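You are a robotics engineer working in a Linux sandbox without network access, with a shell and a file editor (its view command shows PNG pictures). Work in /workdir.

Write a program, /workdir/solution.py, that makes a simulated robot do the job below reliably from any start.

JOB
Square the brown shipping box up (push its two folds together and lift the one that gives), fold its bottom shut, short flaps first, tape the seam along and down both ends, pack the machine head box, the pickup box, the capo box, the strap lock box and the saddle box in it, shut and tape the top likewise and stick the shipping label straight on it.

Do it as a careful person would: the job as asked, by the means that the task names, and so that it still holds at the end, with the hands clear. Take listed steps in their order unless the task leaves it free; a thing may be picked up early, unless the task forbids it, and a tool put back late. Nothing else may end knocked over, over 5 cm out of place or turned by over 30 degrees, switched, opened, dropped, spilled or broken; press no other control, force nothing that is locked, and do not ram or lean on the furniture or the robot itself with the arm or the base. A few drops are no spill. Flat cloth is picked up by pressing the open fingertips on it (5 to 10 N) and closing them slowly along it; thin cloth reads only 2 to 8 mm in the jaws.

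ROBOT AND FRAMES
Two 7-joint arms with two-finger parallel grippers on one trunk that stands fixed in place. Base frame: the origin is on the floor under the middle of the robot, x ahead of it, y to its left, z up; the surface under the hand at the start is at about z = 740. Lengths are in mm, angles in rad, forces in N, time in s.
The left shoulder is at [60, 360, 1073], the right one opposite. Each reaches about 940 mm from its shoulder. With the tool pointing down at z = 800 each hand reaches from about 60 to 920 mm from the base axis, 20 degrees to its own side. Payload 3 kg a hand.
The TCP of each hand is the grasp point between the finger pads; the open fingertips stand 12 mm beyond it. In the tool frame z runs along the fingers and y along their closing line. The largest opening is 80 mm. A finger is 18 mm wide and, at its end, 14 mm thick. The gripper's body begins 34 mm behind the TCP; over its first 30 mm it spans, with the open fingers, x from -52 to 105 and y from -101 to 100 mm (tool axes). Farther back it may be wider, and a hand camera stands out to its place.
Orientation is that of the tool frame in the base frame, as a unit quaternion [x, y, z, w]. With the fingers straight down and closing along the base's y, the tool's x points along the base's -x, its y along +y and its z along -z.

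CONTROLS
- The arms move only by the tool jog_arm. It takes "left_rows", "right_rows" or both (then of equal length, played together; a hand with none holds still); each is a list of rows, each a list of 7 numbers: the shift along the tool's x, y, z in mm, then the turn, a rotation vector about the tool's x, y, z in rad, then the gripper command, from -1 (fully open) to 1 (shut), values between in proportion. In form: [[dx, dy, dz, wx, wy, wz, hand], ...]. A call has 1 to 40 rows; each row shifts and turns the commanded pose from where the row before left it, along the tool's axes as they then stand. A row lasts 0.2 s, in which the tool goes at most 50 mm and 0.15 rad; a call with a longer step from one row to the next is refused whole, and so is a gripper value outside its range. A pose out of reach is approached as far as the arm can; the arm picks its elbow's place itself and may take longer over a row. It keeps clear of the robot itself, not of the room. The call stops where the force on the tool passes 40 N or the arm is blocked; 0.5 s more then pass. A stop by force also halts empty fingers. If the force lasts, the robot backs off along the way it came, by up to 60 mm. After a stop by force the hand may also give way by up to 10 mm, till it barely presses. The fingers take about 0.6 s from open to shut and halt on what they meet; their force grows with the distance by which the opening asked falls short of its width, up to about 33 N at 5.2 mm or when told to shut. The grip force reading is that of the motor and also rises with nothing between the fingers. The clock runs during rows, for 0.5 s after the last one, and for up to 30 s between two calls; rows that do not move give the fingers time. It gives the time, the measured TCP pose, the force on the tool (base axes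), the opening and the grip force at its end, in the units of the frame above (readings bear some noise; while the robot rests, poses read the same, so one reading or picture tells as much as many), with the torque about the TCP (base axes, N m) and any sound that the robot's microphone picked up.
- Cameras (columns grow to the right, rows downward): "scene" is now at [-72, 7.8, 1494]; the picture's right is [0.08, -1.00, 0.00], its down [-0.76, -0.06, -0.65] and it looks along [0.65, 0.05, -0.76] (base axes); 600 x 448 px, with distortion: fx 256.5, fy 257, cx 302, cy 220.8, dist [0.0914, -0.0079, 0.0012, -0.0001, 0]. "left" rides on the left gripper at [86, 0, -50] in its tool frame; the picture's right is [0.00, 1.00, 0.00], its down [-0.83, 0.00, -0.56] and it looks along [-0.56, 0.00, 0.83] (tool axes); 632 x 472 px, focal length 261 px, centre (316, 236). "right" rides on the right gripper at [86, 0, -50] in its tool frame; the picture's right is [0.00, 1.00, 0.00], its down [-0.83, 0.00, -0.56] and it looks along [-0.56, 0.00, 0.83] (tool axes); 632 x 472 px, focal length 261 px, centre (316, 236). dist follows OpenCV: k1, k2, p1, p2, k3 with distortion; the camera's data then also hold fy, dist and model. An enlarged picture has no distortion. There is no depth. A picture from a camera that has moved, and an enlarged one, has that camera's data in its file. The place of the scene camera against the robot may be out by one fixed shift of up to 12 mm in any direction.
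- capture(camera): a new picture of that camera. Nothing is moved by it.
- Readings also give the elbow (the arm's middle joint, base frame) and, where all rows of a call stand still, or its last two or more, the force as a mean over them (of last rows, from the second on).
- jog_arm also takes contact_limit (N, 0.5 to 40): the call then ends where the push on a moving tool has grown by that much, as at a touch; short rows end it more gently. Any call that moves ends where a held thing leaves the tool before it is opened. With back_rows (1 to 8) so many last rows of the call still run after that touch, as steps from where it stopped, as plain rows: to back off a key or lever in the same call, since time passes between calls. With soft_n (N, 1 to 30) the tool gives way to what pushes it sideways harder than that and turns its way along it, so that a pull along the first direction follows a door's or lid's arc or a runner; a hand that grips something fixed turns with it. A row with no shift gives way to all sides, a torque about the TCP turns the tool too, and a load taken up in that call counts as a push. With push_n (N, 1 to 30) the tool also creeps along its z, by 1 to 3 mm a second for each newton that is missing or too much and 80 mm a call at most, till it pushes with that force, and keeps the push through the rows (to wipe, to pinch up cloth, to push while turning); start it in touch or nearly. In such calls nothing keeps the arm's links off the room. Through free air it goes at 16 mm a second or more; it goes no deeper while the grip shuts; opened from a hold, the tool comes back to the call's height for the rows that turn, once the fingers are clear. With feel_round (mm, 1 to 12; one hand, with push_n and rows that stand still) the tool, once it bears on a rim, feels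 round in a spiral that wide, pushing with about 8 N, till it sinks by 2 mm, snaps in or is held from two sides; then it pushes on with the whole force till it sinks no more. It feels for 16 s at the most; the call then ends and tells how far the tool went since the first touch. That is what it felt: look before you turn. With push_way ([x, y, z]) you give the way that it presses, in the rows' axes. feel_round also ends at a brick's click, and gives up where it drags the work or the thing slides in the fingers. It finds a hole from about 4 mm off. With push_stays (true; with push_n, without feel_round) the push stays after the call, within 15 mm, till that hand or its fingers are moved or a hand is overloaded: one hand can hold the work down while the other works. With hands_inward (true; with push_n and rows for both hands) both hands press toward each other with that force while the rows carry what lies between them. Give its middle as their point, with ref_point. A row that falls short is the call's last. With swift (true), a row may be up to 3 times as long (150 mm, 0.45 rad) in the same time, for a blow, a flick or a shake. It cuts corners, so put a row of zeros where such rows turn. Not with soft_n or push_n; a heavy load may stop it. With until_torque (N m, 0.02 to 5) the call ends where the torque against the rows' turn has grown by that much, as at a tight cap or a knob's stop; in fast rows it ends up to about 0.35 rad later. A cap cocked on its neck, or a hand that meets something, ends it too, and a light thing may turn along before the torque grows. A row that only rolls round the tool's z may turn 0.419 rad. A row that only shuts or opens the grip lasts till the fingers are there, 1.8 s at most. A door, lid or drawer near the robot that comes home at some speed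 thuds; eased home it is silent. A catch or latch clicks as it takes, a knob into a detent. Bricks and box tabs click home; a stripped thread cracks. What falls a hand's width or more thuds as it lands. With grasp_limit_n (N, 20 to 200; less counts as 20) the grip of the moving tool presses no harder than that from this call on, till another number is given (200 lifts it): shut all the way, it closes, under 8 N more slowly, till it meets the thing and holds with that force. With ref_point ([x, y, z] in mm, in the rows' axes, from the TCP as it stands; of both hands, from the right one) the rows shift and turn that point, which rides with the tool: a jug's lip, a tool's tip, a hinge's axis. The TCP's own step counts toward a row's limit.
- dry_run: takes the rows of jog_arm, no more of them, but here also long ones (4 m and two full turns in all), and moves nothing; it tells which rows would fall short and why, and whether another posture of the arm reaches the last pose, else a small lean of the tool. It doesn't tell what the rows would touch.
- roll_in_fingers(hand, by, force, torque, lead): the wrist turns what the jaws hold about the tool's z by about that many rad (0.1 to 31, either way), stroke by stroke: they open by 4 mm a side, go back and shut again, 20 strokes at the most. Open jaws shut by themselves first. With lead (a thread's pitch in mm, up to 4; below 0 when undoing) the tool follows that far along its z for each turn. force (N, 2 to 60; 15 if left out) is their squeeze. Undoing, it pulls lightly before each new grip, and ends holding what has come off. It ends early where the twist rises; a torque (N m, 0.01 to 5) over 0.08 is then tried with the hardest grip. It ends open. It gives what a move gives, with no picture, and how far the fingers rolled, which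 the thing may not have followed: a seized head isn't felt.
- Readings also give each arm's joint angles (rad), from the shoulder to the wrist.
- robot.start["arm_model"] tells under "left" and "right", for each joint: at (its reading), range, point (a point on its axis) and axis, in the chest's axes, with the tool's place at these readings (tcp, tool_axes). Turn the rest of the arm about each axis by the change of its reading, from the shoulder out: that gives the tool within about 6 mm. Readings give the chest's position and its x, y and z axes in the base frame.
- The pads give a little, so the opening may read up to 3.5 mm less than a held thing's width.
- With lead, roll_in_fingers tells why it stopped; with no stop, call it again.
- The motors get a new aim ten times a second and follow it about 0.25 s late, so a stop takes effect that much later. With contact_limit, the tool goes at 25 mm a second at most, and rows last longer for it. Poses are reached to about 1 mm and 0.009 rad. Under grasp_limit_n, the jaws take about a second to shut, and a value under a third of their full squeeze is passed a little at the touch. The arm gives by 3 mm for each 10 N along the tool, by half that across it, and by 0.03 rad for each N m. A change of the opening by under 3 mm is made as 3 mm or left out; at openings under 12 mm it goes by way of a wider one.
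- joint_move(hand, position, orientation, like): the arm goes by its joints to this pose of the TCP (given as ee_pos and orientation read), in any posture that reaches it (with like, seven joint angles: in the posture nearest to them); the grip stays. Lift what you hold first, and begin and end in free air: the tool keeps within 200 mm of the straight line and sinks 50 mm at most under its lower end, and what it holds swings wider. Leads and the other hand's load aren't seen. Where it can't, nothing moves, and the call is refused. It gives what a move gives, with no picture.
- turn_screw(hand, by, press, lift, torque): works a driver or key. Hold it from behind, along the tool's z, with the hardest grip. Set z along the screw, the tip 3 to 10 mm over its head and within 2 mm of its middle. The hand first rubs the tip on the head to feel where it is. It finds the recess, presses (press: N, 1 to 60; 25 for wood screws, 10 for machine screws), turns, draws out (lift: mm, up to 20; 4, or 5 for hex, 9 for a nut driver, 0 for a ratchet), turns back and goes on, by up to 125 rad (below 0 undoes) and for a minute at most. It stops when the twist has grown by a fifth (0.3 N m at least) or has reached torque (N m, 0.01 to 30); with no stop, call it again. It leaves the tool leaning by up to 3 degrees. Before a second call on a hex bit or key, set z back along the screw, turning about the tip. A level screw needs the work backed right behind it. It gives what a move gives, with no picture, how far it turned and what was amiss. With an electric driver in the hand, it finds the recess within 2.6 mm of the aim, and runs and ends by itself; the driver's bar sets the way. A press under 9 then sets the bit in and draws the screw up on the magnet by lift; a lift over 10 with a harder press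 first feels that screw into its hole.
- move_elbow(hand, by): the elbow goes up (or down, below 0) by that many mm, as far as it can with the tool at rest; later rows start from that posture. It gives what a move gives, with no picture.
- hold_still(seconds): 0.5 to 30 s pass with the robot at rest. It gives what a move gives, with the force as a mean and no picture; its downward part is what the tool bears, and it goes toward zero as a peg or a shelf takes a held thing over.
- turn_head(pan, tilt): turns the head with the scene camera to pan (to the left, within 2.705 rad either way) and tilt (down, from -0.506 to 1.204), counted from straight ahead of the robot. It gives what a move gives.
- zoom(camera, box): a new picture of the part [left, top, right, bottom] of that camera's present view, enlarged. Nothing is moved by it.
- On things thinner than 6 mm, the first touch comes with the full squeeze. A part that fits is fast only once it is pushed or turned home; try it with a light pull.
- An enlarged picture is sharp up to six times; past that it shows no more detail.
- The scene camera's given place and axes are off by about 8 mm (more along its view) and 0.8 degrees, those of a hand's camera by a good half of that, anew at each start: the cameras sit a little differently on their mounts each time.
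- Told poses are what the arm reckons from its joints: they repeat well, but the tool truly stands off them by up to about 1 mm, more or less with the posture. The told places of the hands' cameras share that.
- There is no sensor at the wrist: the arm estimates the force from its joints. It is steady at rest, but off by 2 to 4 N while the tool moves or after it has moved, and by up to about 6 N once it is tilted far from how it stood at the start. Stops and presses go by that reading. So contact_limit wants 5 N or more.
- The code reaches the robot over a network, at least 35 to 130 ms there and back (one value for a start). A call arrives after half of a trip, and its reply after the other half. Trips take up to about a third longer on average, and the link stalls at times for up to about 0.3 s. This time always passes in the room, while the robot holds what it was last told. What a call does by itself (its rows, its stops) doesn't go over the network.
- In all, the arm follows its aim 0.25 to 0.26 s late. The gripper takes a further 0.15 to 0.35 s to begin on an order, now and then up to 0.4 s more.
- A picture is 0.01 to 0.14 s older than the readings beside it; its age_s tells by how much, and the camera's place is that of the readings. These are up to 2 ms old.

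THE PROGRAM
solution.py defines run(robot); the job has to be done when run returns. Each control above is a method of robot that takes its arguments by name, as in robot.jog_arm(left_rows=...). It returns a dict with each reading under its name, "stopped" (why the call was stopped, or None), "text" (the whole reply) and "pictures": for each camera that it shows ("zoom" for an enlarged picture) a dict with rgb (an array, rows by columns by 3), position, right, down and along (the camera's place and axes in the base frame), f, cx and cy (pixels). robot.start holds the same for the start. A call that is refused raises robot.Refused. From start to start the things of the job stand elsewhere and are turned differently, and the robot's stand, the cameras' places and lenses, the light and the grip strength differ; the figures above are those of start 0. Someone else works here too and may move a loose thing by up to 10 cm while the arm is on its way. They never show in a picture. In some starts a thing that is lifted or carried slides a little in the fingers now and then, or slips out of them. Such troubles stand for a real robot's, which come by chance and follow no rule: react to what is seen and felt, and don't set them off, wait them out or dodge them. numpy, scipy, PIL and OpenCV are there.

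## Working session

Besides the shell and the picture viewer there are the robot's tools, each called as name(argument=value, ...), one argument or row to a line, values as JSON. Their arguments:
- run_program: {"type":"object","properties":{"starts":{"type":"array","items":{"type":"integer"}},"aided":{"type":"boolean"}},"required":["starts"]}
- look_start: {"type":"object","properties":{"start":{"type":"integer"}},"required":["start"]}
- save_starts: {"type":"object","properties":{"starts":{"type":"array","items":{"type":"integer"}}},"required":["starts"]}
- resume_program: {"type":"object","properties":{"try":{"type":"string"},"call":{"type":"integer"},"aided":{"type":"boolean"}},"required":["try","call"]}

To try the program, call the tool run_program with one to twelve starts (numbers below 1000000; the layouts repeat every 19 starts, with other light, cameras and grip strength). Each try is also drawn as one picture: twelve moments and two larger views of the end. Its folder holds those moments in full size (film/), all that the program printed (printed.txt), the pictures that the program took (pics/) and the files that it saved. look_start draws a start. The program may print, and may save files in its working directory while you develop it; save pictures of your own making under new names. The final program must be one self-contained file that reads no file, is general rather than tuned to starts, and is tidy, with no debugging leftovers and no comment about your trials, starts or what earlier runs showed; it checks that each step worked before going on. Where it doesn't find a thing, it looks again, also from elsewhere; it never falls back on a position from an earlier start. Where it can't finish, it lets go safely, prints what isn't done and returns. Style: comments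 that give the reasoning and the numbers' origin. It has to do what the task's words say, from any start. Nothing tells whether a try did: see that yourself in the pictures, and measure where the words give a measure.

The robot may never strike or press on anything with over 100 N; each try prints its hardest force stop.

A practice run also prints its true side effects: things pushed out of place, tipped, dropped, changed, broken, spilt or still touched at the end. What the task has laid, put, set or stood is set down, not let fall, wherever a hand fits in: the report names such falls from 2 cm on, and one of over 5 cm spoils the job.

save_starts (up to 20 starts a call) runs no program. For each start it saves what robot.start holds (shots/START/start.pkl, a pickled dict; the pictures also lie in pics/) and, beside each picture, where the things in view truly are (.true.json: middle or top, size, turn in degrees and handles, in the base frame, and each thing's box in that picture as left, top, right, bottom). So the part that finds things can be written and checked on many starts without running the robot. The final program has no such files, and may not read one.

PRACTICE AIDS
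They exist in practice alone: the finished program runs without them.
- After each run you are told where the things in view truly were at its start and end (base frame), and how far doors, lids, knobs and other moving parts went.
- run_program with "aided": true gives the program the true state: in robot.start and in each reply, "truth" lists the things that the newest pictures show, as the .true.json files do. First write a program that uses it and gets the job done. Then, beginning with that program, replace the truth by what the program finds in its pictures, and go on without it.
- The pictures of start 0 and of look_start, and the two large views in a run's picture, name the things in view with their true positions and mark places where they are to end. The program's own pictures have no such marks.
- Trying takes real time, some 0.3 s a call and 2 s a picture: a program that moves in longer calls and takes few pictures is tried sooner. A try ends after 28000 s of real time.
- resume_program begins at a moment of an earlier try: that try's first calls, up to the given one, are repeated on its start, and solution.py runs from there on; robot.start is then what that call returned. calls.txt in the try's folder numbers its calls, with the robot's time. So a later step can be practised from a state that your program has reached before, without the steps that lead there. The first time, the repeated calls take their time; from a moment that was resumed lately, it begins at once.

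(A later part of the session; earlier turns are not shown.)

```bash
cd /workdir && cat src/g_job.py | head -420
```

```text
# ---------------------------------------------------------------- the job

# Both arms reach the carton's ends and the gun's whole run only near this place, and with the seam
# about at the heading that best_heading gives. The clamp that turns it over needs a flatter one.
BEST_PLACE = np.array([515.0, 45.0, TABLE])
FLIP_HEADINGS = (-34, -38, -30, -26, -22)
SQUARING_OFFSETS, SQUARING_JAWS = (0, -25, 25), {"left": 40, "right": 10}
AMPLE = 0.15          # a reserve of the arms that leaves room for the carton to be a few mm off
WORK_RADIUS = 250.0   # how far from the carton's middle the hands come down as low as a small box
OPENED = 15.0         # the angle between the walls at which a finger fits under the upper flap
HOLDS = ((0, 40), (-40, 40), (40, 40), (0, 30), (0, 55))   # where, and at what lean, the carton is held aside


def best_heading(point):
    return -46 - 0.11 * (point[0] - BEST_PLACE[0])


def folding(rim, side):
    return folding_short(rim, side) + folding_long(rim, side)


def pickings(name, hands):
    """The ways to take a small box up, the plainest first."""
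    return {(hand, side, pitch, yaw): picking(hand, goods_grip(name, side, pitch), yaw)
            for yaw in (0, 20, -20, 33, -33) for pitch in (0, 15, -15, 30, -30, 45, -45)
            for hand in hands for side in (1, -1)}


def goods_after(name):
    """For Room.supposing: without the small boxes whose turn is yet to come."""
    return dict.fromkeys(list(GOODS)[list(GOODS).index(name) + 1:])


def taping_held(rim, grip, felt, hold):
    """The gun's run together with the left hand's two holds."""
    (before, *run), (over, down) = taping(rim, grip, felt), holding(rim)
    return [{**over, **before}, down, *run[:3], over, *holding_aside(rim, *hold), *run[3:]]


# A thing in a hand: the tool's pose in the thing's frame, and where the thing lay. A small box's
# grip is also told by its side and pitch.
Held = namedtuple("Held", "name hand grip home side pitch", defaults=(1, 0))


class Job:
    """The steps of the job. Each looks again just before it touches, and checks what it has done."""

    def __init__(self, robot):
        self.rig = Rig(robot)
        self.sight = Sight(self.rig)
        self.room, self.things = self.rig.room, self.rig.room.things
        self.shear = FLAT
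        self.work = {}     # where the carton is yet to be shut, for each height of its rim
        self.spare = 0.0   # what the arms have to spare there
        self.held = None   # the thing in a hand

    def where(self, name):
        return self.things[name][0]

    def expect(self, name, pose=None, solids=None):
        """Notes what a step should have made of a thing; the next look starts from that."""
        self.things[name] = (pose or self.where(name), solids or self.things[name][1])

    def carry(self, hand, grip=None, balls=()):
        """Tells the planner what a hand holds: balls in the frame in which the tool's pose is grip."""
        self.rig.planner.arms[hand].load = [(*local(grip, ball[:3]), ball[3]) for ball in balls]

    def hold(self, name, hand, grip, balls, *how):
        self.held = Held(name, hand, grip, self.things.pop(name)[0], *how)
        self.carry(hand, grip, balls)

    def release(self, pose=None):
        """Notes that the hand no longer holds its thing, and where that lies unless it is packed."""
        self.carry(self.held.hand)
        if pose:
            self.things[self.held.name] = (pose, THINGS[self.held.name][0])
        self.held = None

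    def approach(self, name, plan, keys, jaws):
        """Brings the hands before a thing for the best of the plans plan(*key), and looks at it from there.

        If the thing has been moved meanwhile, this starts over. Returns the key and the phases.
        """
        for _ in range(4):
            before = self.where(name)
            key = self.rig.ready({key: within(before, plan(*key)) for key in keys}, jaws, [name])
            if not self.sight.look(name):
                self.sight.seek(name)
            elif np.all(np.less(apart(before, self.where(name)), (15, 6))):
                phases = within(self.where(name), plan(*key))
                if not self.rig.unfit(phases):
                    return key, phases
        raise Failed(f"the {name} does not stay in its place")

    # ---- room to work in

    def reserve(self, name, plans, jaws):
        """What the arms would have to spare in the best of some plans on a thing."""
        plans = {k: within(self.where(name), plan) for k, plan in enumerate(plans)}
        return self.rig.select(plans, jaws, [name], ample=AMPLE)[0]

    def reserve_at(self, pose, rim, to_beat=-1):
        """The least that the arms would have to spare in shutting the carton there, and in turning it over."""
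        def reserves():
            self.expect(CARTON, solids=standing_carton(rim, upper=AJAR))
            yield self.reserve(TAPE_GUN, [fetching_gun(GUN_GRIP)], {"right": 50})
            if rim == BOTTOM_RIM:
                yield self.reserve(CARTON, [flipping(goal - heading(pose[1][:, 0])) for goal in FLIP_HEADINGS],
                                   {"left": 80, "right": 80})
            self.expect(CARTON, solids=standing_carton(rim))
            yield self.reserve(CARTON, [folding(rim, side) for side in (-1, 1)], {"left": 50, "right": 0})
            self.expect(CARTON, solids=standing_carton(rim, upper=SHUT))
            del self.things[TAPE_GUN]
            self.carry("right", GUN_GRIP, GUN_BALLS)
            yield self.reserve(CARTON, [taping_held(rim, SAGGED_GRIP, np.zeros(3), hold) for hold in HOLDS],
                               {"left": 80, "right": HANDLE_WIDTH})

        least = 9
        with self.room.supposing({CARTON: (pose, standing_carton(rim))}):
            for reserve in reserves():
                least = min(least, reserve)
                if least <= to_beat:
                    break
        self.carry("right")
        return least

    def work_place(self, rim):
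        """A free place for the carton at which the arms can shut it, and what they have to spare there."""
        ranked = []
        for point in grid(BEST_PLACE, 120, 24):
            for turn in (0, -4, 4):
                pose = spot(point, best_heading(point) + turn)
                space = self.room.space(pose, (END, SIDE), [CARTON])
                # The corners sweep 25 when it is turned, and a hand wants 80. One corner may jut over the bench's edge.
                if space > 25 and self.room.inside(point) > 120:
                    ranked.append((np.linalg.norm(point - BEST_PLACE) + 4 * abs(turn) + max(0, 80 - space) / 2, pose))
        best = (None, -1)
        for tried, (_, pose) in enumerate(sorted(ranked, key=lambda r: r[0])[:24]):
            best = max(best, (pose, self.reserve_at(pose, rim, best[1] + 0.05)), key=lambda b: b[1] - 0.06 * (b is not best))
            if best[1] > AMPLE - 0.03 * tried:   # the longer the search, the less will do
                break
        return best

    def squaring_reserve(self):
        return 9 if self.shear > OPENED else self.reserve(CARTON, [squaring(offset) for offset in SQUARING_OFFSETS], SQUARING_JAWS)

    def gun_places(self):
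        """Where the gun lies, then free places close by, those farthest from the work first.

        Within 38 mm and 18 degrees it still counts as being in its place.
        """
        home, middle, places = self.where(TAPE_GUN), spot((-141.5, 50.5, 0)), []
        for way in range(0, 360, 45):
            for turn in (0, -18, 18):
                pose = compose(home, compose(middle, compose(spot(38 * rot(Z, way) @ X, turn), inverse(middle))))
                gaps = [self.room.gaps(place(pose, s.pose[0] + s.edges(20)[0]), 0, [BENCH, TAPE_GUN]).min() for s in GUN]
                if min(gaps) > 8 and self.room.inside(place(pose, GUN[2].pose[0])) > 0:
                    places.append((np.linalg.norm(place(pose, GUN[0].pose[0]) - BEST_PLACE) - abs(turn), pose))
        return [home] + [pose for _, pose in sorted(places, key=lambda p: -p[0])]

    def make_room(self):
        """Chooses where the carton is to be shut, and clears the gun and the small boxes out of the way.

        What lies behind that place can only be reached as long as the carton is flat.
        """
        options = []
        for pose in self.gun_places():
            with self.room.supposing({TAPE_GUN: (pose, GUN), **dict.fromkeys(GOODS)}):
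                least = min(self.squaring_reserve(), self.reserve(TAPE_GUN, [fetching_gun(GUN_GRIP)], {"right": 50}))
                if least > 0 or least > -1 and not options:
                    work, reserves = zip(*(self.work_place(rim) for rim in (BOTTOM_RIM, TOP_RIM)))
                    options.append((min(least, *reserves), pose, work))
                    if max(option[0] for option in options) > 0.1 - 0.1 * len(options) or len(options) == 6:
                        break
        self.spare, gun, work = max(options, key=lambda option: option[0], default=(-1, None, None))
        if self.spare <= -1:
            raise Failed("there is no free place at which the arms can shut the carton")
        self.work = dict(zip((BOTTOM_RIM, TOP_RIM), work))
        if gun is not self.where(TAPE_GUN):
            self.drag_gun(gun)
        self.clear_goods()

    def clear_goods(self):
        for name in GOODS:
            if name in self.things and self.in_the_way(name):
                self.pick(name, ["left"] if self.picking_reserve(name, ["left"]) > 0 else HANDS)
                self.set_down()

    def picking_reserve(self, name, hands=HANDS):
        return self.reserve(name, pickings(name, hands).values(), dict.fromkeys(HANDS, goods_jaws(name)))

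    def in_the_way(self, name):
        """Whether a small box would hinder the work on the carton, or be harder to take from beside that."""
        gap = min(self.things[name][1][0].gaps(local(self.where(name), work[0] + 10 * Z)) for work in self.work.values())
        packed = dict.fromkeys(list(GOODS)[:list(GOODS).index(name)])
        with self.room.supposing({CARTON: (self.work[TOP_RIM], standing_carton(TOP_RIM)), **packed}):
            later = self.picking_reserve(name)
        if gap < np.hypot(END, SIDE) + 30 or later < AMPLE and later < self.picking_reserve(name) - 0.2:
            return True
        with self.room.supposing(goods_after(name)):
            enough = min(self.spare - 0.1, AMPLE)
            return self.squaring_reserve() < enough or (gap < WORK_RADIUS and BOTTOM_RIM in self.work
                                                        and self.reserve_at(self.work[BOTTOM_RIM], BOTTOM_RIM) < enough)

    # ---- the carton

    def open_carton(self):
        rig = self.rig
        _, (over, near, down, push, away) = self.approach(
            CARTON, squaring, [(offset,) for offset in SQUARING_OFFSETS], SQUARING_JAWS)
        rig.move(chain([over, near]))
        rig.move(down, contact_limit=12)
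        rig.move(push)
        rig.move(away)
        self.shear, = self.sight.find(CARTON, lying_carton, [(30,), (45,), (15,), (FLAT,)])
        if self.shear <= OPENED:
            raise Failed(f"the carton's walls only opened by {self.shear:.0f} degrees")

    def stand_bottom_up(self):
        rig = self.rig
        keys = [(nearer, pitch, yaw, side) for nearer in (0, 70) for pitch in (20, 30)
                for yaw, side in ((0, 1), (0, -1), (20, 1), (-20, -1))]
        (nearer, *_), (before, grasp, turned, stood, away) = self.approach(
            CARTON, lambda *key: standing_up(self.shear, *key), keys, {"right": 60})
        rig.move(chain([before, grasp]), step=25)
        if not rig.take({"right": BOARD}):
            raise Failed("the flap is not in the fingers")
        rig.move(turned, step=20, turn=0.08)
        rig.move(stood, step=5)
        rig.grip({"right": 30})
        rig.move(away)
        self.expect(CARTON, compose(self.where(CARTON), spot((HALF_LONG + HALF_SHORT * cos(self.shear), -nearer, 0))))
        self.see_shear(BOTTOM_RIM, self.shear)

    def see_shear(self, rim, guess):
        self.expect(CARTON, solids=standing_carton(rim, guess))
        self.shear, = self.sight.find(CARTON, lambda shear: standing_carton(rim, shear), [(guess,), (guess - 15,), (guess + 15,)])

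    def set_square(self, rim, beyond):
        rig, work = self.rig, self.work[rim]
        _, (over, down, racked, stood, away) = self.approach(
            CARTON, lambda *sides: overbending(rim, self.shear, beyond, compose(inverse(self.where(CARTON)), work), sides),
            [(1, 1), (1, -1), (-1, 1), (-1, -1)], {"left": 50, "right": 50})
        rig.move(chain([over, down]), step=25)
        if not rig.take({"left": BOARD, "right": BOARD}):
            raise Failed("the short flaps are not in the fingers")
        rig.move(racked, step=20, turn=0.1)
        rig.move(stood)
        rig.grip({"left": 40, "right": 40})
        rig.move(away)
        self.expect(CARTON, work)
        self.see_shear(rim, 90)
        if abs(self.shear - 90) > 5:
            raise Failed(f"the carton's walls rest at {self.shear:.0f} degrees")

    def fold_flaps(self, rim):
        """Folds the upper end's flaps, the short ones first."""
        rig = self.rig
        _, (over, down, bend, push, hook, across, inward, roll, lift, *rest) = self.approach(
            CARTON, lambda side: folding(rim, side), [(-1,), (1,)], {"left": 50, "right": 0})
        rig.move(chain([over, down]), step=25)
        if not rig.take({"left": BOARD}):
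            raise Failed("the short flap is not in the fingers")
        rig.move(bend, step=8, turn=0.06)
        rig.move(push, step=8)
        rig.grip({"left": 80})
        rig.move(hook, step=10)
        rig.move(across, step=25, jaws={"right": 40})
        rig.move(inward, step=15)
        if not rig.take({"right": BOARD}):
            raise Failed("the long flap is not in the fingers")
        rig.move(roll, step=10, turn=0.06)
        rig.move(lift, step=25)
        self.expect(CARTON, solids=standing_carton(rim, upper=(85, 85, 0, 0)))
        rig.ready({0: rest}, {}, [CARTON], stay=["right"])
        _, down, hook, leave, flat, away = rest
        rig.move(down, step=20)
        rig.move(hook, step=8)
        rig.grip({"right": 12})
        rig.move(leave, step=15)
        rig.move(flat, step=10, last=GENTLY)
        rig.move(away, step=20)
        if self.see_long_flaps(rim, AJAR) < 20:
            raise Failed("a long flap has not stayed bent")

    def see_long_flaps(self, rim, expected):
        """The lesser angle of the upper long flaps."""
        self.expect(CARTON, solids=standing_carton(rim, upper=expected))
        guesses = [expected[2:], *((angle, angle) for angle in (60, 25, 0))]
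        return min(self.sight.find(CARTON, lambda *angles: standing_carton(rim, upper=(*expected[:2], *angles)), guesses))

    def turn_over(self):
        rig = self.rig
        now = heading(self.where(CARTON)[1][:, 0])
        (yaw,), (over, near, align, level, clamp, turned, down, away) = self.approach(
            CARTON, flipping, [(goal - now,) for goal in FLIP_HEADINGS], {"left": 80, "right": 80})
        rig.move(chain([over, near]), step=20)
        rig.move(align, step=4)
        rig.move(level, step=10)
        rig.move(clamp, step=4)
        rig.move(turned, step=20, turn=0.1)
        rig.move(down, step=5)
        rig.move(away, step=10)
        self.expect(CARTON, compose(self.where(CARTON), spot((0, 0, 0), yaw)), standing_carton(TOP_RIM))
        self.shear = 90.0
        self.sight.find(CARTON)
        del self.work[BOTTOM_RIM]

    # ---- the tape

    def drag_gun(self, goal):
        rig = self.rig
        keys = [(along, pitch, side) for along in (-190, -235, -275) for pitch in (0, -20, 20) for side in (1, -1)]
        _, (over, near, down, drag, lift) = self.approach(
            TAPE_GUN, lambda *key: dragging_gun(compose(inverse(self.where(TAPE_GUN)), goal), *key), keys, {"right": 50})
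        rig.move(chain([over, near]))
        rig.move(down, contact_limit=12)
        if not rig.take({"right": HANDLE_WIDTH}):
            raise Failed("the tape gun is not in the fingers")
        rig.move(drag, step=6, turn=0.04)
        rig.grip({"right": 50})
        rig.move(lift)
        self.expect(TAPE_GUN, goal)
        self.sight.find(TAPE_GUN)

    def take_gun(self):
        rig = self.rig
        _, (over, near, down, nudge, lift) = self.approach(TAPE_GUN, lambda: fetching_gun(GUN_GRIP), [()], {"right": 50})
        rig.move(chain([over, near]))
        rig.move(down, contact_limit=12)
        rig.grip({"right": HANDLE_WIDTH + 8})
        rig.move(nudge, step=2)
        if not rig.take({"right": HANDLE_WIDTH}):
            raise Failed("the tape gun is not in the fingers")
        self.hold(TAPE_GUN, "right", SAGGED_GRIP, GUN_BALLS)
        rig.move(lift, step=20)

    def put_gun_back(self):
        rig = self.rig
        _, near, down, away = phases = within(self.held.home, returning_gun(self.held.grip))
        rig.ready({0: phases}, {}, self.things)   # the gun fits between them, as it came from there
        rig.move(near, step=25)
        rig.move(down, step=8)
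        rig.grip({"right": 50})
        self.release(self.held.home)
        rig.move(away, step=25)

    def tape_seam(self, rim):
        rig = self.rig
        self.take_gun()
        felt = np.zeros(3)
        for _ in range(3):
            hold, (over, down, *_) = self.approach(
                CARTON, lambda *hold: taping_held(rim, self.held.grip, felt, hold), HOLDS, {"left": 80})
            carton, grip = self.where(CARTON), self.sight.held(TAPE_GUN, "right", GUN, self.held.grip)
            self.held = self.held._replace(grip=grip)
            if not rig.unfit(within(carton, taping_held(rim, grip, felt, hold))):
                break
        else:
            raise Failed("the tape gun does not stay put in the fingers")

        def go(phase, step):
            """Tells whether tape came off the roll, as it does when its end sticks."""
            rig.heard = ""
            rig.move(within(carton, taping(rim, grip, felt))[phase], step=step, turn=0.08)
            return "rip" in rig.heard

        def feel(way, force, expected):
            felt[:] += (rig.press("right", carton[1] @ way, force, expected + 10) - expected) * way

        rig.move(chain([over, down]), step=12, last=GENTLY)
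        self.expect(CARTON, solids=standing_carton(rim, upper=SHUT))
        go(1, 10)
        feel(-X, 4.5, 6 + WALL_GIVE)
        laid = {"near end": go(2, 5)}
        feel(-Z, 10, 4 + TOP_GIVE)
        go(3, 6)
        rig.move({"left": over["left"]}, step=25)
        plans = {key: within(carton, taping_held(rim, grip, felt, key))[6:] for key in (hold, *HOLDS)}
        over, down, *_ = plans[rig.ready(plans, {}, [CARTON], stay=["right"])]
        rig.move(down, step=15, last=GENTLY)
        laid["seam"] = go(4, 10)
        laid["far end"] = go(5, 5) | go(6, 5)
        go(7, 4)
        for _ in range(5):   # the blade has to bear on the wall
            if "snap" not in rig.heard:
                rig.move({"right": [shifted(rig.aim["right"], 3 * carton[1][:, 0])] * 2})
        go(8, 8)
        rig.move(over)
        self.put_gun_back()
        if not all(laid.values()):
            raise Failed(f"no tape came off along the {min(laid, key=laid.get)}")
        if self.see_long_flaps(rim, SHUT) < 80:
            raise Failed("the tape does not hold the flaps down")

    # ---- the goods

    def pick(self, name, hands=HANDS):
        """Takes a small box up. Tells whether the hand holds it upright and in line, as it does if it can."""
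        rig, (length, width, height, _), plans = self.rig, GOODS[name], pickings(name, hands)
        (hand, side, pitch, yaw), (over, near, down, lift) = self.approach(
            name, lambda *key: plans[key], plans, dict.fromkeys(HANDS, goods_jaws(name)))
        rig.move(chain([over, near]))
        rig.move(down, contact_limit=8)
        in_line = rig.take({hand: width}, 20)
        if not width - 5 < rig.opening(hand) < width + 24:   # so much more it reads when askew
            raise Failed(f"the {name} is not in the fingers")
        balls = [(x, 0, height / 2, 32) for x in (25 - length / 2, 0, length / 2 - 25)]
        self.hold(name, hand, goods_grip(name, side, pitch), balls, side, pitch)
        rig.move(lift, step=25)
        return in_line and pitch == yaw == 0

    def free_place(self):
        """A place for the held box off the work, where the hand can take it upright; failing that, its old one."""
        name, hand, grip, home, side, _ = self.held
        (length, width, _, _), ranked = GOODS[name], []
        handy = np.array([520, 380 if hand == "left" else -330, TABLE])
        for point in grid(handy, 320):
```

```bash
cd /workdir && sed -n 420,600p src/g_job.py; cat src/h_run.py
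```

```text
        for point in grid(handy, 320):
            if self.room.inside(point) > length / 2 + 25 and all(
                    np.linalg.norm(point - work[0]) > WORK_RADIUS + length / 2 for work in self.work.values()):
                for yaw in range(0, 360, 45):
                    # The open fingers need room at its long sides.
                    space = self.room.space(spot(point, yaw), (length / 2, width / 2 + 15))
                    ranked += [(np.linalg.norm(point - handy) / 8 - min(50, space), spot(point, yaw))] * int(space > 16)
        places = [pose for _, pose in sorted(ranked, key=lambda r: r[0])]
        plan, arm = picking(hand, grip) + picking(hand, goods_grip(name, side))[:3], self.rig.planner.arms[hand]
        for _ in range(12):
            with self.room.supposing({"work": (self.work[TOP_RIM], standing_carton(TOP_RIM))}):
                _, key, _ = self.rig.select({k: within(pose, plan) for k, pose in enumerate(places[:200])},
                                            {hand: goods_jaws(name)})
            if key is None:
                break
            pose, load, arm.load = places.pop(key), arm.load, []
            with self.room.supposing({name: (pose, goods_solids(name)), **goods_after(name)}):
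                reserve, arm.load = self.squaring_reserve(), load
            if reserve > min(self.spare, 0) - 0.2:
                return pose
        return home

    def set_down(self):
        rig, (name, hand, grip, *_), pose = self.rig, self.held, self.free_place()
        _, near, down, lift = phases = within(pose, picking(hand, grip))
        rig.ready({0: phases}, {})
        rig.move(near, step=25)
        rig.move(down, step=4, contact_limit=6, may_stop=True)
        rig.grip({hand: GOODS[name][1] + 24})
        self.release(pose)
        rig.move(lift, step=25)

    def pack(self, name, end, floor):
        rig, width = self.rig, GOODS[name][1]
        if not self.pick(name):   # only an upright hand fits into the carton
            self.set_down()
            if not self.pick(name):
                raise Failed(f"the {name} cannot be taken squarely")
        hand = self.held.hand
        leans = [end * lean for lean in (11, 6, 16)] if end else (0, 8, -8)
        keys = [(side, lean) for lean in leans for side in (1, -1)]
        _, (over, near, down, *shove, away) = self.approach(
            CARTON, lambda *key: stowing(name, hand, end, floor, *key), keys, {})
        rig.move(chain([over, near]), step=15)
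        rig.move(down, step=4, contact_limit=5, may_stop=True)
        if not rig.holds(hand, width):
            raise Failed(f"the {name} has left the fingers")
        rig.grip({hand: width + 10})
        self.release()
        if end:
            rig.move(shove[0], step=15)
            rig.grip({hand: 0})
            rig.move(shove[1], step=6)
            rig.grip({hand: 80})
            rig.move(shove[2], step=6)
            rig.grip({hand: 50})
        rig.move(away, step=25)

    # ---- the label

    def peel_label(self):
        rig = self.rig
        _, (over, under, pinch, peel) = self.approach(SHIPPING_LABEL, peeling, [(1,), (-1,)], {"right": 40})
        rig.move(chain([over, under]), step=20)
        rig.move(pinch, step=4, jaws={"right": 20})
        rig.grip({"right": 12})
        rig.grip({"right": 0})
        rig.move(peel, step=5)
        self.things[FEEDER] = (self.where(SHIPPING_LABEL), LABEL[1:])
        self.hold(SHIPPING_LABEL, "right", ORIGIN, [(0, 0, 60, 55), (0, 0, 95, 50)])

    def lay_label(self):
        rig = self.rig
        if not self.held:
            self.peel_label()
        (side,), (over, near, laid) = self.approach(CARTON, laying, [(1,), (-1,)], {})
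        rig.move(chain([over, near]), step=15)
        rig.move(laid, step=4, turn=0.05)
        self.carry("right")
        plans = {lean: within(self.where(CARTON), pinning(side, lean)) for lean in (50, 45, 55, 40)}
        _, pin, leave, away = plans[rig.ready(plans, {"left": 50}, [CARTON], stay=["right"])]
        rig.move(pin, step=15, last=GENTLY)
        rig.grip({"right": 20})
        self.release()
        rig.move(leave, step=6)
        rig.move(away, step=20)

    def press_label(self):
        rig = self.rig
        _, (_, *dabs, away) = self.approach(CARTON, dabbing, [(1,), (-1,)], {"right": 40})
        for above, down in zip(dabs[::2], dabs[1::2]):
            rig.move(above)
            rig.move(down, step=GENTLY)
            rig.press("right", -Z, 8, 14)
            rig.move(above)
        rig.move(away)
        self.things[SHIPPING_LABEL] = (compose(self.where(CARTON), spot(LABEL_PLACE + 0.5 * Z)), LABEL[:1])
        rig.park()
        if not self.sight.look(SHIPPING_LABEL):
            raise Failed("the label is not to be seen on the carton")
        askew = apart(self.where(SHIPPING_LABEL), self.where(CARTON))[1]
        if askew > 5:
            print(f"The label sits askew by {askew:.0f} degrees.")

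    # ---- the whole

    def steps(self):
        """The job as (what is done, method, arguments)."""
        # The two large boxes go to the carton's ends, on its short flaps; the others are piled up between them.
        packing, pile = [], BOARD
        for name, end in zip(GOODS, (-1, 1, 0, 0, 0)):
            packing.append((f"pack the {name}", self.pack, name, end, 2 * BOARD if end else pile))
            pile += 0 if end else GOODS[name][2]
        return [("find the things", self.sight.survey),
                ("make room", self.make_room),
                ("open the flat carton", self.open_carton),
                ("stand it bottom up", self.stand_bottom_up),
                ("set it square", self.set_square, BOTTOM_RIM, 134),
                ("fold its bottom shut", self.fold_flaps, BOTTOM_RIM),
                ("tape its bottom", self.tape_seam, BOTTOM_RIM),
                ("turn it over", self.turn_over),
                ("set it back in its place", self.set_square, TOP_RIM, 90),
                *packing,
                ("fold its top shut", self.fold_flaps, TOP_RIM),
                ("tape its top", self.tape_seam, TOP_RIM),
                ("lay the label on it", self.lay_label),
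                ("press the label down", self.press_label)]

    def review(self, failed):
        """Someone else works here too: if things have been moved, or a step has failed, the way is cleared again."""
        if self.work and (self.sight.look_round() or failed):
            (self.clear_goods if self.shear > OPENED else self.make_room)()

    def let_go(self):
        """Gets the hands off the work after a step has gone wrong, and puts down what they hold."""
        rig = self.rig
        for hand in ("right", "left"):
            rig.back_off(hand, holding=bool(self.held) and hand == self.held.hand)
        if self.held and self.held.name != SHIPPING_LABEL:
            if rig.opening(self.held.hand) < 10:   # it has slipped out; it is sought when it is next wanted
                self.release(self.held.home)
            else:
                (self.put_gun_back if self.held.name == TAPE_GUN else self.set_down)()
        rig.park()

    def do(self, what, step, *arguments):
        """Tries a step up to three times; tells whether it is done."""
        troubles = (Failed, self.rig.robot.Refused)
        for tried in range(3):
            try:
                self.review(failed=tried > 0)
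                step(*arguments)
                return True
            except troubles as trouble:
                print(f"Could not {what}: {trouble}.")
                with suppress(*troubles):
                    self.let_go()
        return False


def run(robot):
    job = Job(robot)
    steps = job.steps()
    while steps and job.do(*steps[0]):
        del steps[0]
    if steps:
        print("Not done:", ", ".join(what for what, *_ in steps) + ".")
```

```bash
cd /workdir && cat src/f_moves.py
```

```text
# ---------------------------------------------------------------- the hands' paths
# Each function gives a plan in the frame of the thing that is worked on. Its first phase is where
# the hands wait in free air while the thing is looked at once more.

TIP_EDGE = np.array([-FINGER_HALF_WIDTH, 0, TIP])   # the fingertips' edge on the side away from the camera
END, SIDE = HALF_LONG + BOARD, HALF_SHORT + BOARD    # the outer faces of the carton's walls


def both(pairs):
    return {"left": [pair[0] for pair in pairs], "right": [pair[1] for pair in pairs]}


def squaring(offset):
    """Pushes the flat carton's folds together and lifts the right one; offset is along the folds.

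    The left fingers lean outwards so that their fold cannot climb, the right ones inwards so that
    theirs does. The pushes are overlaps: the arms give, and 15 mm in all make the 17 N that open it.
    """
    def pair(shear, left_push, right_push, up=0.0, shift=0.0):
        lean = np.interp(shear, [40, 90], [10, 40])
        # As the left wall rises it meets the corners of the left hand's block, and the carton shifts.
        gap = max(0, BOARD * sin(shear - 6) - 0.5,
                  *((x * sin(shear) - z * cos(shear) + BOARD) / sin(shear) for x, z in ((36.8, 61), (32.9, 98))))
        shift = max(shift, gap)
        fold = (np.array([shift + 2 * HALF_LONG - right_push, offset, BOARD + up]) + 2 * HALF_SHORT * slope(shear)
                + BOARD * max(sin(lean), cos(shear - 90 - lean)) * slope(lean))
        return (tool_at((shift - gap + left_push, offset, 3.4 + up), frame(-slope(96), -X), TIP_EDGE),
                tool_at(fold, frame(-slope(90 + lean), slope(lean)), TIP_EDGE - 7 * Z))

    start = [(2, -2), (2, 0), (2, 2), (2, 4), (3, 4), (4, 4), (5, 4), (6, 4), (6, 6), (6, 8), (6, 9), (6, 9)]
    rise = [(a, np.interp(a, [6, 20, 45], [9, 3, 1.5])) for a in [*range(8, 20, 2), *range(20, 102, 3)]]
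    # While the right finger bears down on it, the carton cannot slide back: it does so as it gets flat.
    back = [pair(a, 0, np.interp(a, [35, 45, 101], [-8, -1, -2]), shift=np.interp(a, [36, 65], [0, 42]))
            for a in range(96, 34, -4)]
    return [both([pair(2, -6, -6, 110)]), both([pair(2, -6, -6, 45)]), both([pair(2, -6, -6)]),
            both([pair(a, push, push) for a, push in start + rise]),
            both(back + [(shifted(back[-1][0], 120 * Z), shifted(back[-1][1], 60 * Z + 20 * X))])]


def standing_up(shear, nearer, pitch, yaw, side):
    """Takes the lying carton by its upper long flap and stands it on its top flaps, where it lay or a little nearer.

    The hand is pitched where its body, 100 to either side, would otherwise meet the bench.
    """
    high = BOARD + 2 * HALF_SHORT * sin(shear)
    start = np.array([HALF_LONG + 2 * HALF_SHORT * cos(shear), -WALL / 2, high])
    end = np.array([HALF_LONG + 2 * HALF_SHORT * cos(shear), HALF_SHORT * sin(shear) - nearer, BOTTOM_RIM + 0.5])
    # 20 mm deep on the flap, and towards the carton's centre of mass.
    grip = (np.array([-58 * cos(shear), 20 - FLAP, BOARD / 2]), rot(Z, yaw) @ frame(Y, side * X))

    def held(crease, angle):
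        return compose((crease, rot(X, -angle)), grip)

    turned = []
    for angle in steps(pitch, 90, 12):
        share = (angle - pitch) / (90 - pitch)
        crease = start + (end - start) * share
        crease[2] = BOTTOM_RIM * sin(angle) + high * cos(angle) + 10   # the lowest edge just clears the bench
        turned.append(held(crease, angle))
    grasp, stood = held(start - 0.6 * pitch * Z, pitch), held(end, 90)
    before = shifted(grasp, -55 * rot(Z, yaw) @ Y)
    return [{"right": poses} for poses in ([before], [grasp], turned, [stood], [shifted(stood, 55 * Z)])]


def overbending(rim, shear, beyond, goal, sides):
    """Holds the standing carton by both short flaps, racks it past square and sets it down square.

    The creases spring back by about half of what they were bent, so only that makes them rest square.
    """
    def pair(pose, angle, up):
        along = rot(Z, angle) @ X
        return [compose(pose, (end * (HALF_LONG * X + BOARD / 2 * np.cross(along, Z))
                               + (rim - BOARD + FLAP - 22 + up) * Z, frame(-Z, end * side * along)))
                for end, side in zip((-1, 1), sides)]

    racked = [pair(ORIGIN, angle, 6) for angle in steps(shear, beyond, 20)]
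    racked += [pair(between(ORIGIN, goal, share), beyond + (90 - beyond) * share, 6) for share in steps(0, 1, 0.25)]
    return [both([pair(ORIGIN, shear, 90)]), both([pair(ORIGIN, shear, 0)]), both(racked),
            both([pair(goal, 90, 0)]), both([pair(goal, 90, 70)])]


def on_flap(crease, out, angle, along, off=BOARD):
    """A point of a flap folded in by angle: along from its crease, and off its inner face."""
    return crease + along * (cos(angle) * Z - sin(angle) * out) + off * (cos(angle) * out + sin(angle) * Z)


def end_grip(rim, angle, side, back=0.0):
    """The right hand on the end of the near long flap, its fingers along the crease."""
    crease = np.array([HALF_LONG - 13, -HALF_SHORT, rim])
    way = on_flap(0, -Y, angle, 1, 0)
    R = frame(-cos(15) * X - sin(15) * way, side * way)
    return on_flap(crease, -Y, angle, 55, BOARD / 2) - back * R[:, 2], R


def folding_short(rim, side):
    """Folds both short flaps, then the near long one over them.

    The carton is too light to stand against a crease, so one hand always holds it: the left grips its
    flap while the right folds the other, whose body then stands before the long flaps' ends as a stop.
    The left flap is first bent in, as far as the other can pass the hand: between the long flaps it keeps
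    the walls from racking under the push.
    """
    left_crease, right_crease = (np.array([end * HALF_LONG, 0, rim - BOARD]) for end in (-1, 1))
    # At this lean the left hand fits between the upright long flaps and leaves the near one room to fold.
    leaning = frame(-sin(24) * Y - cos(24) * Z, -Y)

    def left(x, height):
        return tool_at((x, 4, rim + height), leaning, TIP_EDGE)

    def hook(angle):   # with the inner face of one open finger
        x, _, z = on_flap(left_crease, -X, angle, 72)
        return left(x + 40, z - rim)

    def push(angle, off=BOARD):
        # The fingertips only have friction when about square to the flap. They push high up on it, but at
        # most 32 in from the crease, or the hand's body meets the long flaps.
        R = frame(-slope(np.clip(angle, 6, 20)), side * Z)
        point = on_flap(right_crease, X, angle, min(80, 32 / max(sin(angle), 0.1)), off)
        return tool_at(point, R, [-side * FINGER_HALF_WIDTH, 0, TIP])

    held = left(-HALF_LONG - BOARD / 2, 52)
    return [{"left": [shifted(held, 98 * Z)], "right": [push(0, 60)]},
            {"left": [held], "right": [push(0, 12)]},
            {"left": [compose((left_crease, rot(Y, angle)), shifted(held, -left_crease)) for angle in steps(0, 33, 6)]},
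            {"right": [push(angle) for angle in steps(0, 92, 6)]},
            {"left": [hook(angle) for angle in steps(8, 48, 8)] + [left(-2, 20), left(0, -3)]},
            {"right": [shifted(push(92), 12 * Z), shifted(push(92), 30 * Z + 75 * X), end_grip(rim, 0, side, 55)]},
            {"right": [end_grip(rim, 0, side)]},
            {"right": [end_grip(rim, angle, side) for angle in steps(0, 58, 8)]},
            {"left": [left(0, 140)]}]


def holder(rim, x, y, height, outward=-X, lean=30):
    """The left hand's open fingers on the shut flaps; it leans outward, away from the other hand."""
    R = frame(-sin(lean) * outward - cos(lean) * Z, outward)
    return tool_at((x, y, rim + BOARD + height), R, TIP_EDGE * [-1, 1, 1])


def folding_long(rim, side):
    """Hooks the far long flap while the right hand holds the near one, then presses both flat.

    The pads bear little twist, so this is done close to the holding hand. Left alone, the flaps
    spring back about half way.
    """
    def at(y, height):
        return holder(rim, 56, y, height, lean=15)

    def hook(angle, off=BOARD, up=0.0):
        _, y, z = on_flap(np.array([0, HALF_SHORT, -BOARD]), Y, angle, 75, off)
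        return at(y - 40, z + up)

    return [Afresh(left=[hook(0, 16, 50)]), {"left": [hook(0, 16)]},
            {"left": [hook(angle) for angle in steps(0, 46, 8)] + [at(0, 26)]},
            {"right": [end_grip(rim, 58, side, 55)]},
            {"left": [at(0, 8), at(0, -6)]}, {"left": [at(0, 90)]}]


def holding(rim):
    """Holds both long flaps down near the end where the taping finishes; the camera hangs beyond them.

    The arm gives by 0.4 mm for each N, so the hand bears down with about 22 N.
    """
    return [{"left": [holder(rim, -66, 0, height) for height in heights]} for heights in ([90], [10, -9])]


def holding_aside(rim, x, lean):
    """Once the tape has caught both flaps, the left hand holds the carton from the far side of the gun's way."""
    return [Afresh(left=[holder(rim, x, 100, 60, Y, lean)]), {"left": [holder(rim, x, 66, h, Y, lean) for h in (10, -9)]}]


# The hand on the gun's handle. The pads alone cannot bear the gun's nose; at this pitch the handle's
# end comes to lie under the hand's block. One fingertip stands against the roll, or the 4 N with which
# the tape has to be rolled onto a wall would prise weak jaws open.
GUN_GRIP = (np.array([-173.0, 33.0, -4.0]), rot(Y, -26) @ frame(-Z, X))
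SAGGED_GRIP = compose(inverse((np.array([1.5, 0, 6.0]), rot(Y, -2.3))), GUN_GRIP)   # as measured once it is lifted
GUN_BALLS = ((0, 0, 0, 30), (-105.5, 59, 0, 62), (-46, 25, 0, 38), (-236, 33, 0, 20), (-281, 33, 0, 20))
HANDLE_WIDTH = 22.0


NEAR_RAKE, FAR_RAKE, CUT_RAKE = 28, -66, -39
TAPE_END = 58.0   # the leaflet shows the tape a good half of the way down the end walls
WALL_GIVE, TOP_GIVE = 7.0, 4.0   # how far arm and grip give when the roller presses on a wall and on the top


def taping(rim, grip, felt):
    """Runs the gun up the carton's right end, along the seam and down its left end, and cuts the tape.

    felt shifts the gun's path to where touch has found the carton. The roller goes round the edges with
    a few mm to spare, as it would jam on the boards' steps. rake is the nose's lead over the handle.
    """
    high = rim + BOARD

    def gun(point, rake, part=np.zeros(3)):
        return compose(tool_at(point + felt, rot(Y, rake) @ np.column_stack([-Z, X, -Y]), part), grip)

    def edge(end, angle, out, rake):
        return gun(np.array([end * END, 0, high]) + (ROLLER + out) * slope(angle), rake)

    def wall(end, down, out, rake):
        return gun(np.array([end * (END + ROLLER + out), 0, high - down]), rake)

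    def seam(x, out, rake):
        return gun(np.array([x, 0, high + ROLLER + out]), rake)

    return [{"right": [wall(1, TAPE_END, 40, NEAR_RAKE)]},
            {"right": [wall(1, TAPE_END, 6, NEAR_RAKE)]},
            {"right": [wall(1, 5, -WALL_GIVE - 4, NEAR_RAKE), edge(1, 20, -3, 23), edge(1, 45, 2, 16), edge(1, 70, 4, 10),
                       edge(1, 90, 4, 5), seam(END - 14, 4, -4)]},
            {"right": [seam(END - 60, -TOP_GIVE, -4)]},
            {"right": [seam(0, -TOP_GIVE, -20), seam(15 - END, -TOP_GIVE, -35)]},
            {"right": [seam(4 - END, -TOP_GIVE, -40), edge(-1, 110, 0, -45), edge(-1, 135, 2, -52),
                       edge(-1, 160, 2, -59), wall(-1, 5, 0, FAR_RAKE), wall(-1, 11, -6, FAR_RAKE)]},
            {"right": [wall(-1, TAPE_END, -12, FAR_RAKE)]},
            {"right": [wall(-1, TAPE_END, -7, -50), wall(-1, TAPE_END, -4, CUT_RAKE)]},
            {"right": [wall(-1, TAPE_END, 50, CUT_RAKE)]}]


def fetching_gun(grip):
    """Comes down behind the roll and nudges that, so as to be sure to touch it."""
    return [{"right": [shifted(grip, by)]} for by in (130 * Z - 8 * X, 40 * Z - 8 * X, -8 * X, 3 * X, 140 * Z)]


def returning_gun(grip):
    return [{"right": [shifted(grip, by) for by in phase]} for phase in ([130 * Z], [40 * Z], [0 * Z], [-8 * X, 140 * Z - 8 * X])]


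def dragging_gun(goal, along, pitch, side):
    """Drags the gun over the mat to goal, by whatever part of its handle the hand can get at."""
    grip = (np.array([along, 33.0, -2.0]), rot(Y, pitch) @ frame(-Z, side * X))
    there = compose(goal, grip)
    return [{"right": [pose]} for pose in (shifted(grip, 130 * Z), shifted(grip, 40 * Z), grip, there, shifted(there, 130 * Z))]


def flipping(yaw):
    """Clamps the carton's long walls between the open fingertips and turns it end over end.

    The fingertips only have friction within 8 degrees of square to the wall. So they first close pitched,
    at a yaw to the carton at which both arms reach, and it slides into line between them. They then clamp
    as near the open end as the hands' cameras allow, so that the wrists clear the bench when it is over.
    """
    low, high = 109.0, BOTTOM_RIM + BOARD
    askew = (SIDE + 56 * abs(sin(yaw))) / cos(yaw) - SIDE   # the open fingertips reach 56 to either side

    def pair(angle, gap, up, pitch=7):
        roll, pitch = rot(Y, angle), pitch * cos(angle) * abs(cos(angle))
        centre = (END * sin(angle) + max(low * cos(angle), (low - high) * cos(angle)) + up) * Z
        return [compose(spot((0, 0, 0), yaw),
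                        tool_at(centre + out * (SIDE + gap + FINGER_HALF_WIDTH * abs(sin(pitch))),
                                roll @ frame(-cos(pitch) * out - sin(pitch) * Z, -Z), TIP * Z)) for out in (Y, -Y)]

    return [both([pair(0, askew + 22, 70, 25)]), both([pair(0, askew + 10, 20, 25)]),
            both([pair(0, -1.5, 20, 25), pair(0, 5, 20, 25)]), both([pair(0, 5, 0)]), both([pair(0, -5, 0)]),
            both([pair(angle, -5, 14) for angle in steps(0, 180, 8)]), both([pair(180, -5, -1)]),
            both([pair(180, 10, -1), pair(180, 22, 50)])]


def goods_grip(name, side, pitch=0.0):
    """The hand across a small box's width, towards the end that will face the carton's wall.

    In the carton the hand has to keep 28 off the seam. So it takes a large box 45 from that end, and a small
    one 16 off its middle, which then lies on the pile whichever way round the hand is. The TCP is level with
    the box's top: only so shallow a grip keeps the wrist above the carton's flaps.
    """
    length, _, height, _ = GOODS[name]
    return (np.array([-side * (length / 2 - 45 if length > 90 else 16), 0, height - abs(pitch) / 8]),
            rot(Y, pitch) @ frame(-Z, side * X))


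def goods_jaws(name):
    return min(80, GOODS[name][1] + 30)


def picking(hand, grip, yaw=0.0):
    """Comes down on a small box, or sets it down. At a yaw, the box only swings partly into line."""
    p, R = grip[0], rot(Z, yaw) @ grip[1]
    return [{hand: [(p + by, R)]} for by in (70 * Z - 40 * R[:, 2], 30 * Z, 0 * Z, 60 * Z)]


def stowing(name, hand, end, floor, side, lean):
    """Lowers a small box into the carton: onto the pile in the middle, or towards one end (end = +-1).

    The hand only fits in with its body along the seam, and then has 11 mm of play that way, and more as
    it leans. So it leans to set a box down off the middle, leans the other way to get the shut fingers
    behind it, and shoves it to the end by opening them.
    """
    _, width, height, _ = GOODS[name]

    def at(lean, z, x=None):
        x = np.sign(lean) * (11 if end else -6) + 0.75 * lean if x is None else x
        return np.array([x, -28 * side, z]), frame(-slope(90 + lean), side * Y)

    down = floor + height * cos(lean) + width / 2 * abs(sin(lean))
    above = TOP_RIM + FLAP + height + 20
    phases = [[at(lean, z)] for z in (above, down + 12, down)]
    if end:
        over, low, back = floor + height + TIP + 12, floor + height + 3, lean - end * 22
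        phases += [[at(lean, over), at(0, over), at(back, over)],
                   [at(back, low + 2), at(0, low, -end * 11)], [at(0, low, end * 5)]]
    return [{hand: poses} for poses in phases + [[at(0 if end else lean, above)]]]


def fingertips(point, pitch, way=X, side=1):
    """The hand pointing along way, pitched down, with its fingers one over the other."""
    return tool_at(point, frame(cos(pitch) * way - sin(pitch) * Z, side * np.cross(Z, way)), TIP * Z)


def peeling(side):
    """Pinches the label's free end and peels it up and forward off the feeder.

    At 60 degrees the hand's body clears the bench. The jaws shut where the end comes to be
    as it bends up about the feeder's edge.
    """
    edge = (STRIP - LABEL_HALF[0]) * X
    under, pinch = fingertips(edge - 14 * X, 60, side=side), fingertips(edge + 6 * slope(30) + 12 * slope(120), 60, side=side)
    off = [fingertips(edge + peeled * X + (peeled + 14) * slope(180 - angle), 60, side=side)
           for peeled, angle in ((5, 55), (30, 55), (60, 60), (90, 60))]
    return [{"right": poses} for poses in ([shifted(under, 70 * Z - 40 * X)], [shifted(under, -40 * X), under],
                                           [pinch], off + [shifted(off[-1], 60 * Z)])]


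# As on the leaflet, the label lies lengthwise on the near flap; here it keeps 13 from the edge.
LABEL_PLACE = np.array([0, -30, TOP_RIM + BOARD])


def laying(side):
    """Sets the hanging label's far edge on the carton and lowers it strip by strip, drawing back to the right."""
    def held(angles, pitch, up=0.0):
        bend = LABEL_PLACE - LABEL_HALF[0] * X + (0.4 + up) * Z + sum(STRIP * slope(a) for a in angles)
        return fingertips(bend + 13 * slope(pitch), pitch, -X, side)

    hanging = (56, 59, 60)
    laid = [held(hanging, 50), held((52, 42, 30), 55), held((45, 25, 0), 60), held((30, 0, 0), 62), held((14, 0, 0), 65)]
    return [{"right": [held(hanging, 50, 70)]}, {"right": [held(hanging, 50, 8)]}, {"right": laid}]


def pinning(side, lean):
    """The label's glue holds on to the lower finger, so the left hand pins its far strip while the right one leaves."""
    def pin(height):
        return holder(TOP_RIM, -46, LABEL_PLACE[1], height, lean=lean)

    laid = laying(side)[-1]["right"][-1]
    return [{"left": [shifted(pin(50), -25 * X)]}, {"left": [pin(10), pin(-5)]},
            {"right": [shifted(laid, by) for by in (8 * X - 3 * Z, 35 * X + 3 * Z, 60 * X + 70 * Z)]}, {"left": [pin(70)]}]


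def dabbing(side):
    """Brings the open fingertips above each strip of the label, and then just short of it."""
    def at(strip, up):
        return tool_at(LABEL_PLACE + strip * STRIP * X + up * Z, frame(-Z, side * X), TIP * Z)

    dabs = [at(strip, up) for strip in (-1.5, -0.5, 0.5, 1.5) for up in (12, 4)]
    return [{"right": [pose]} for pose in (at(-1.5, 70), *dabs, at(1.5, 70))]
```

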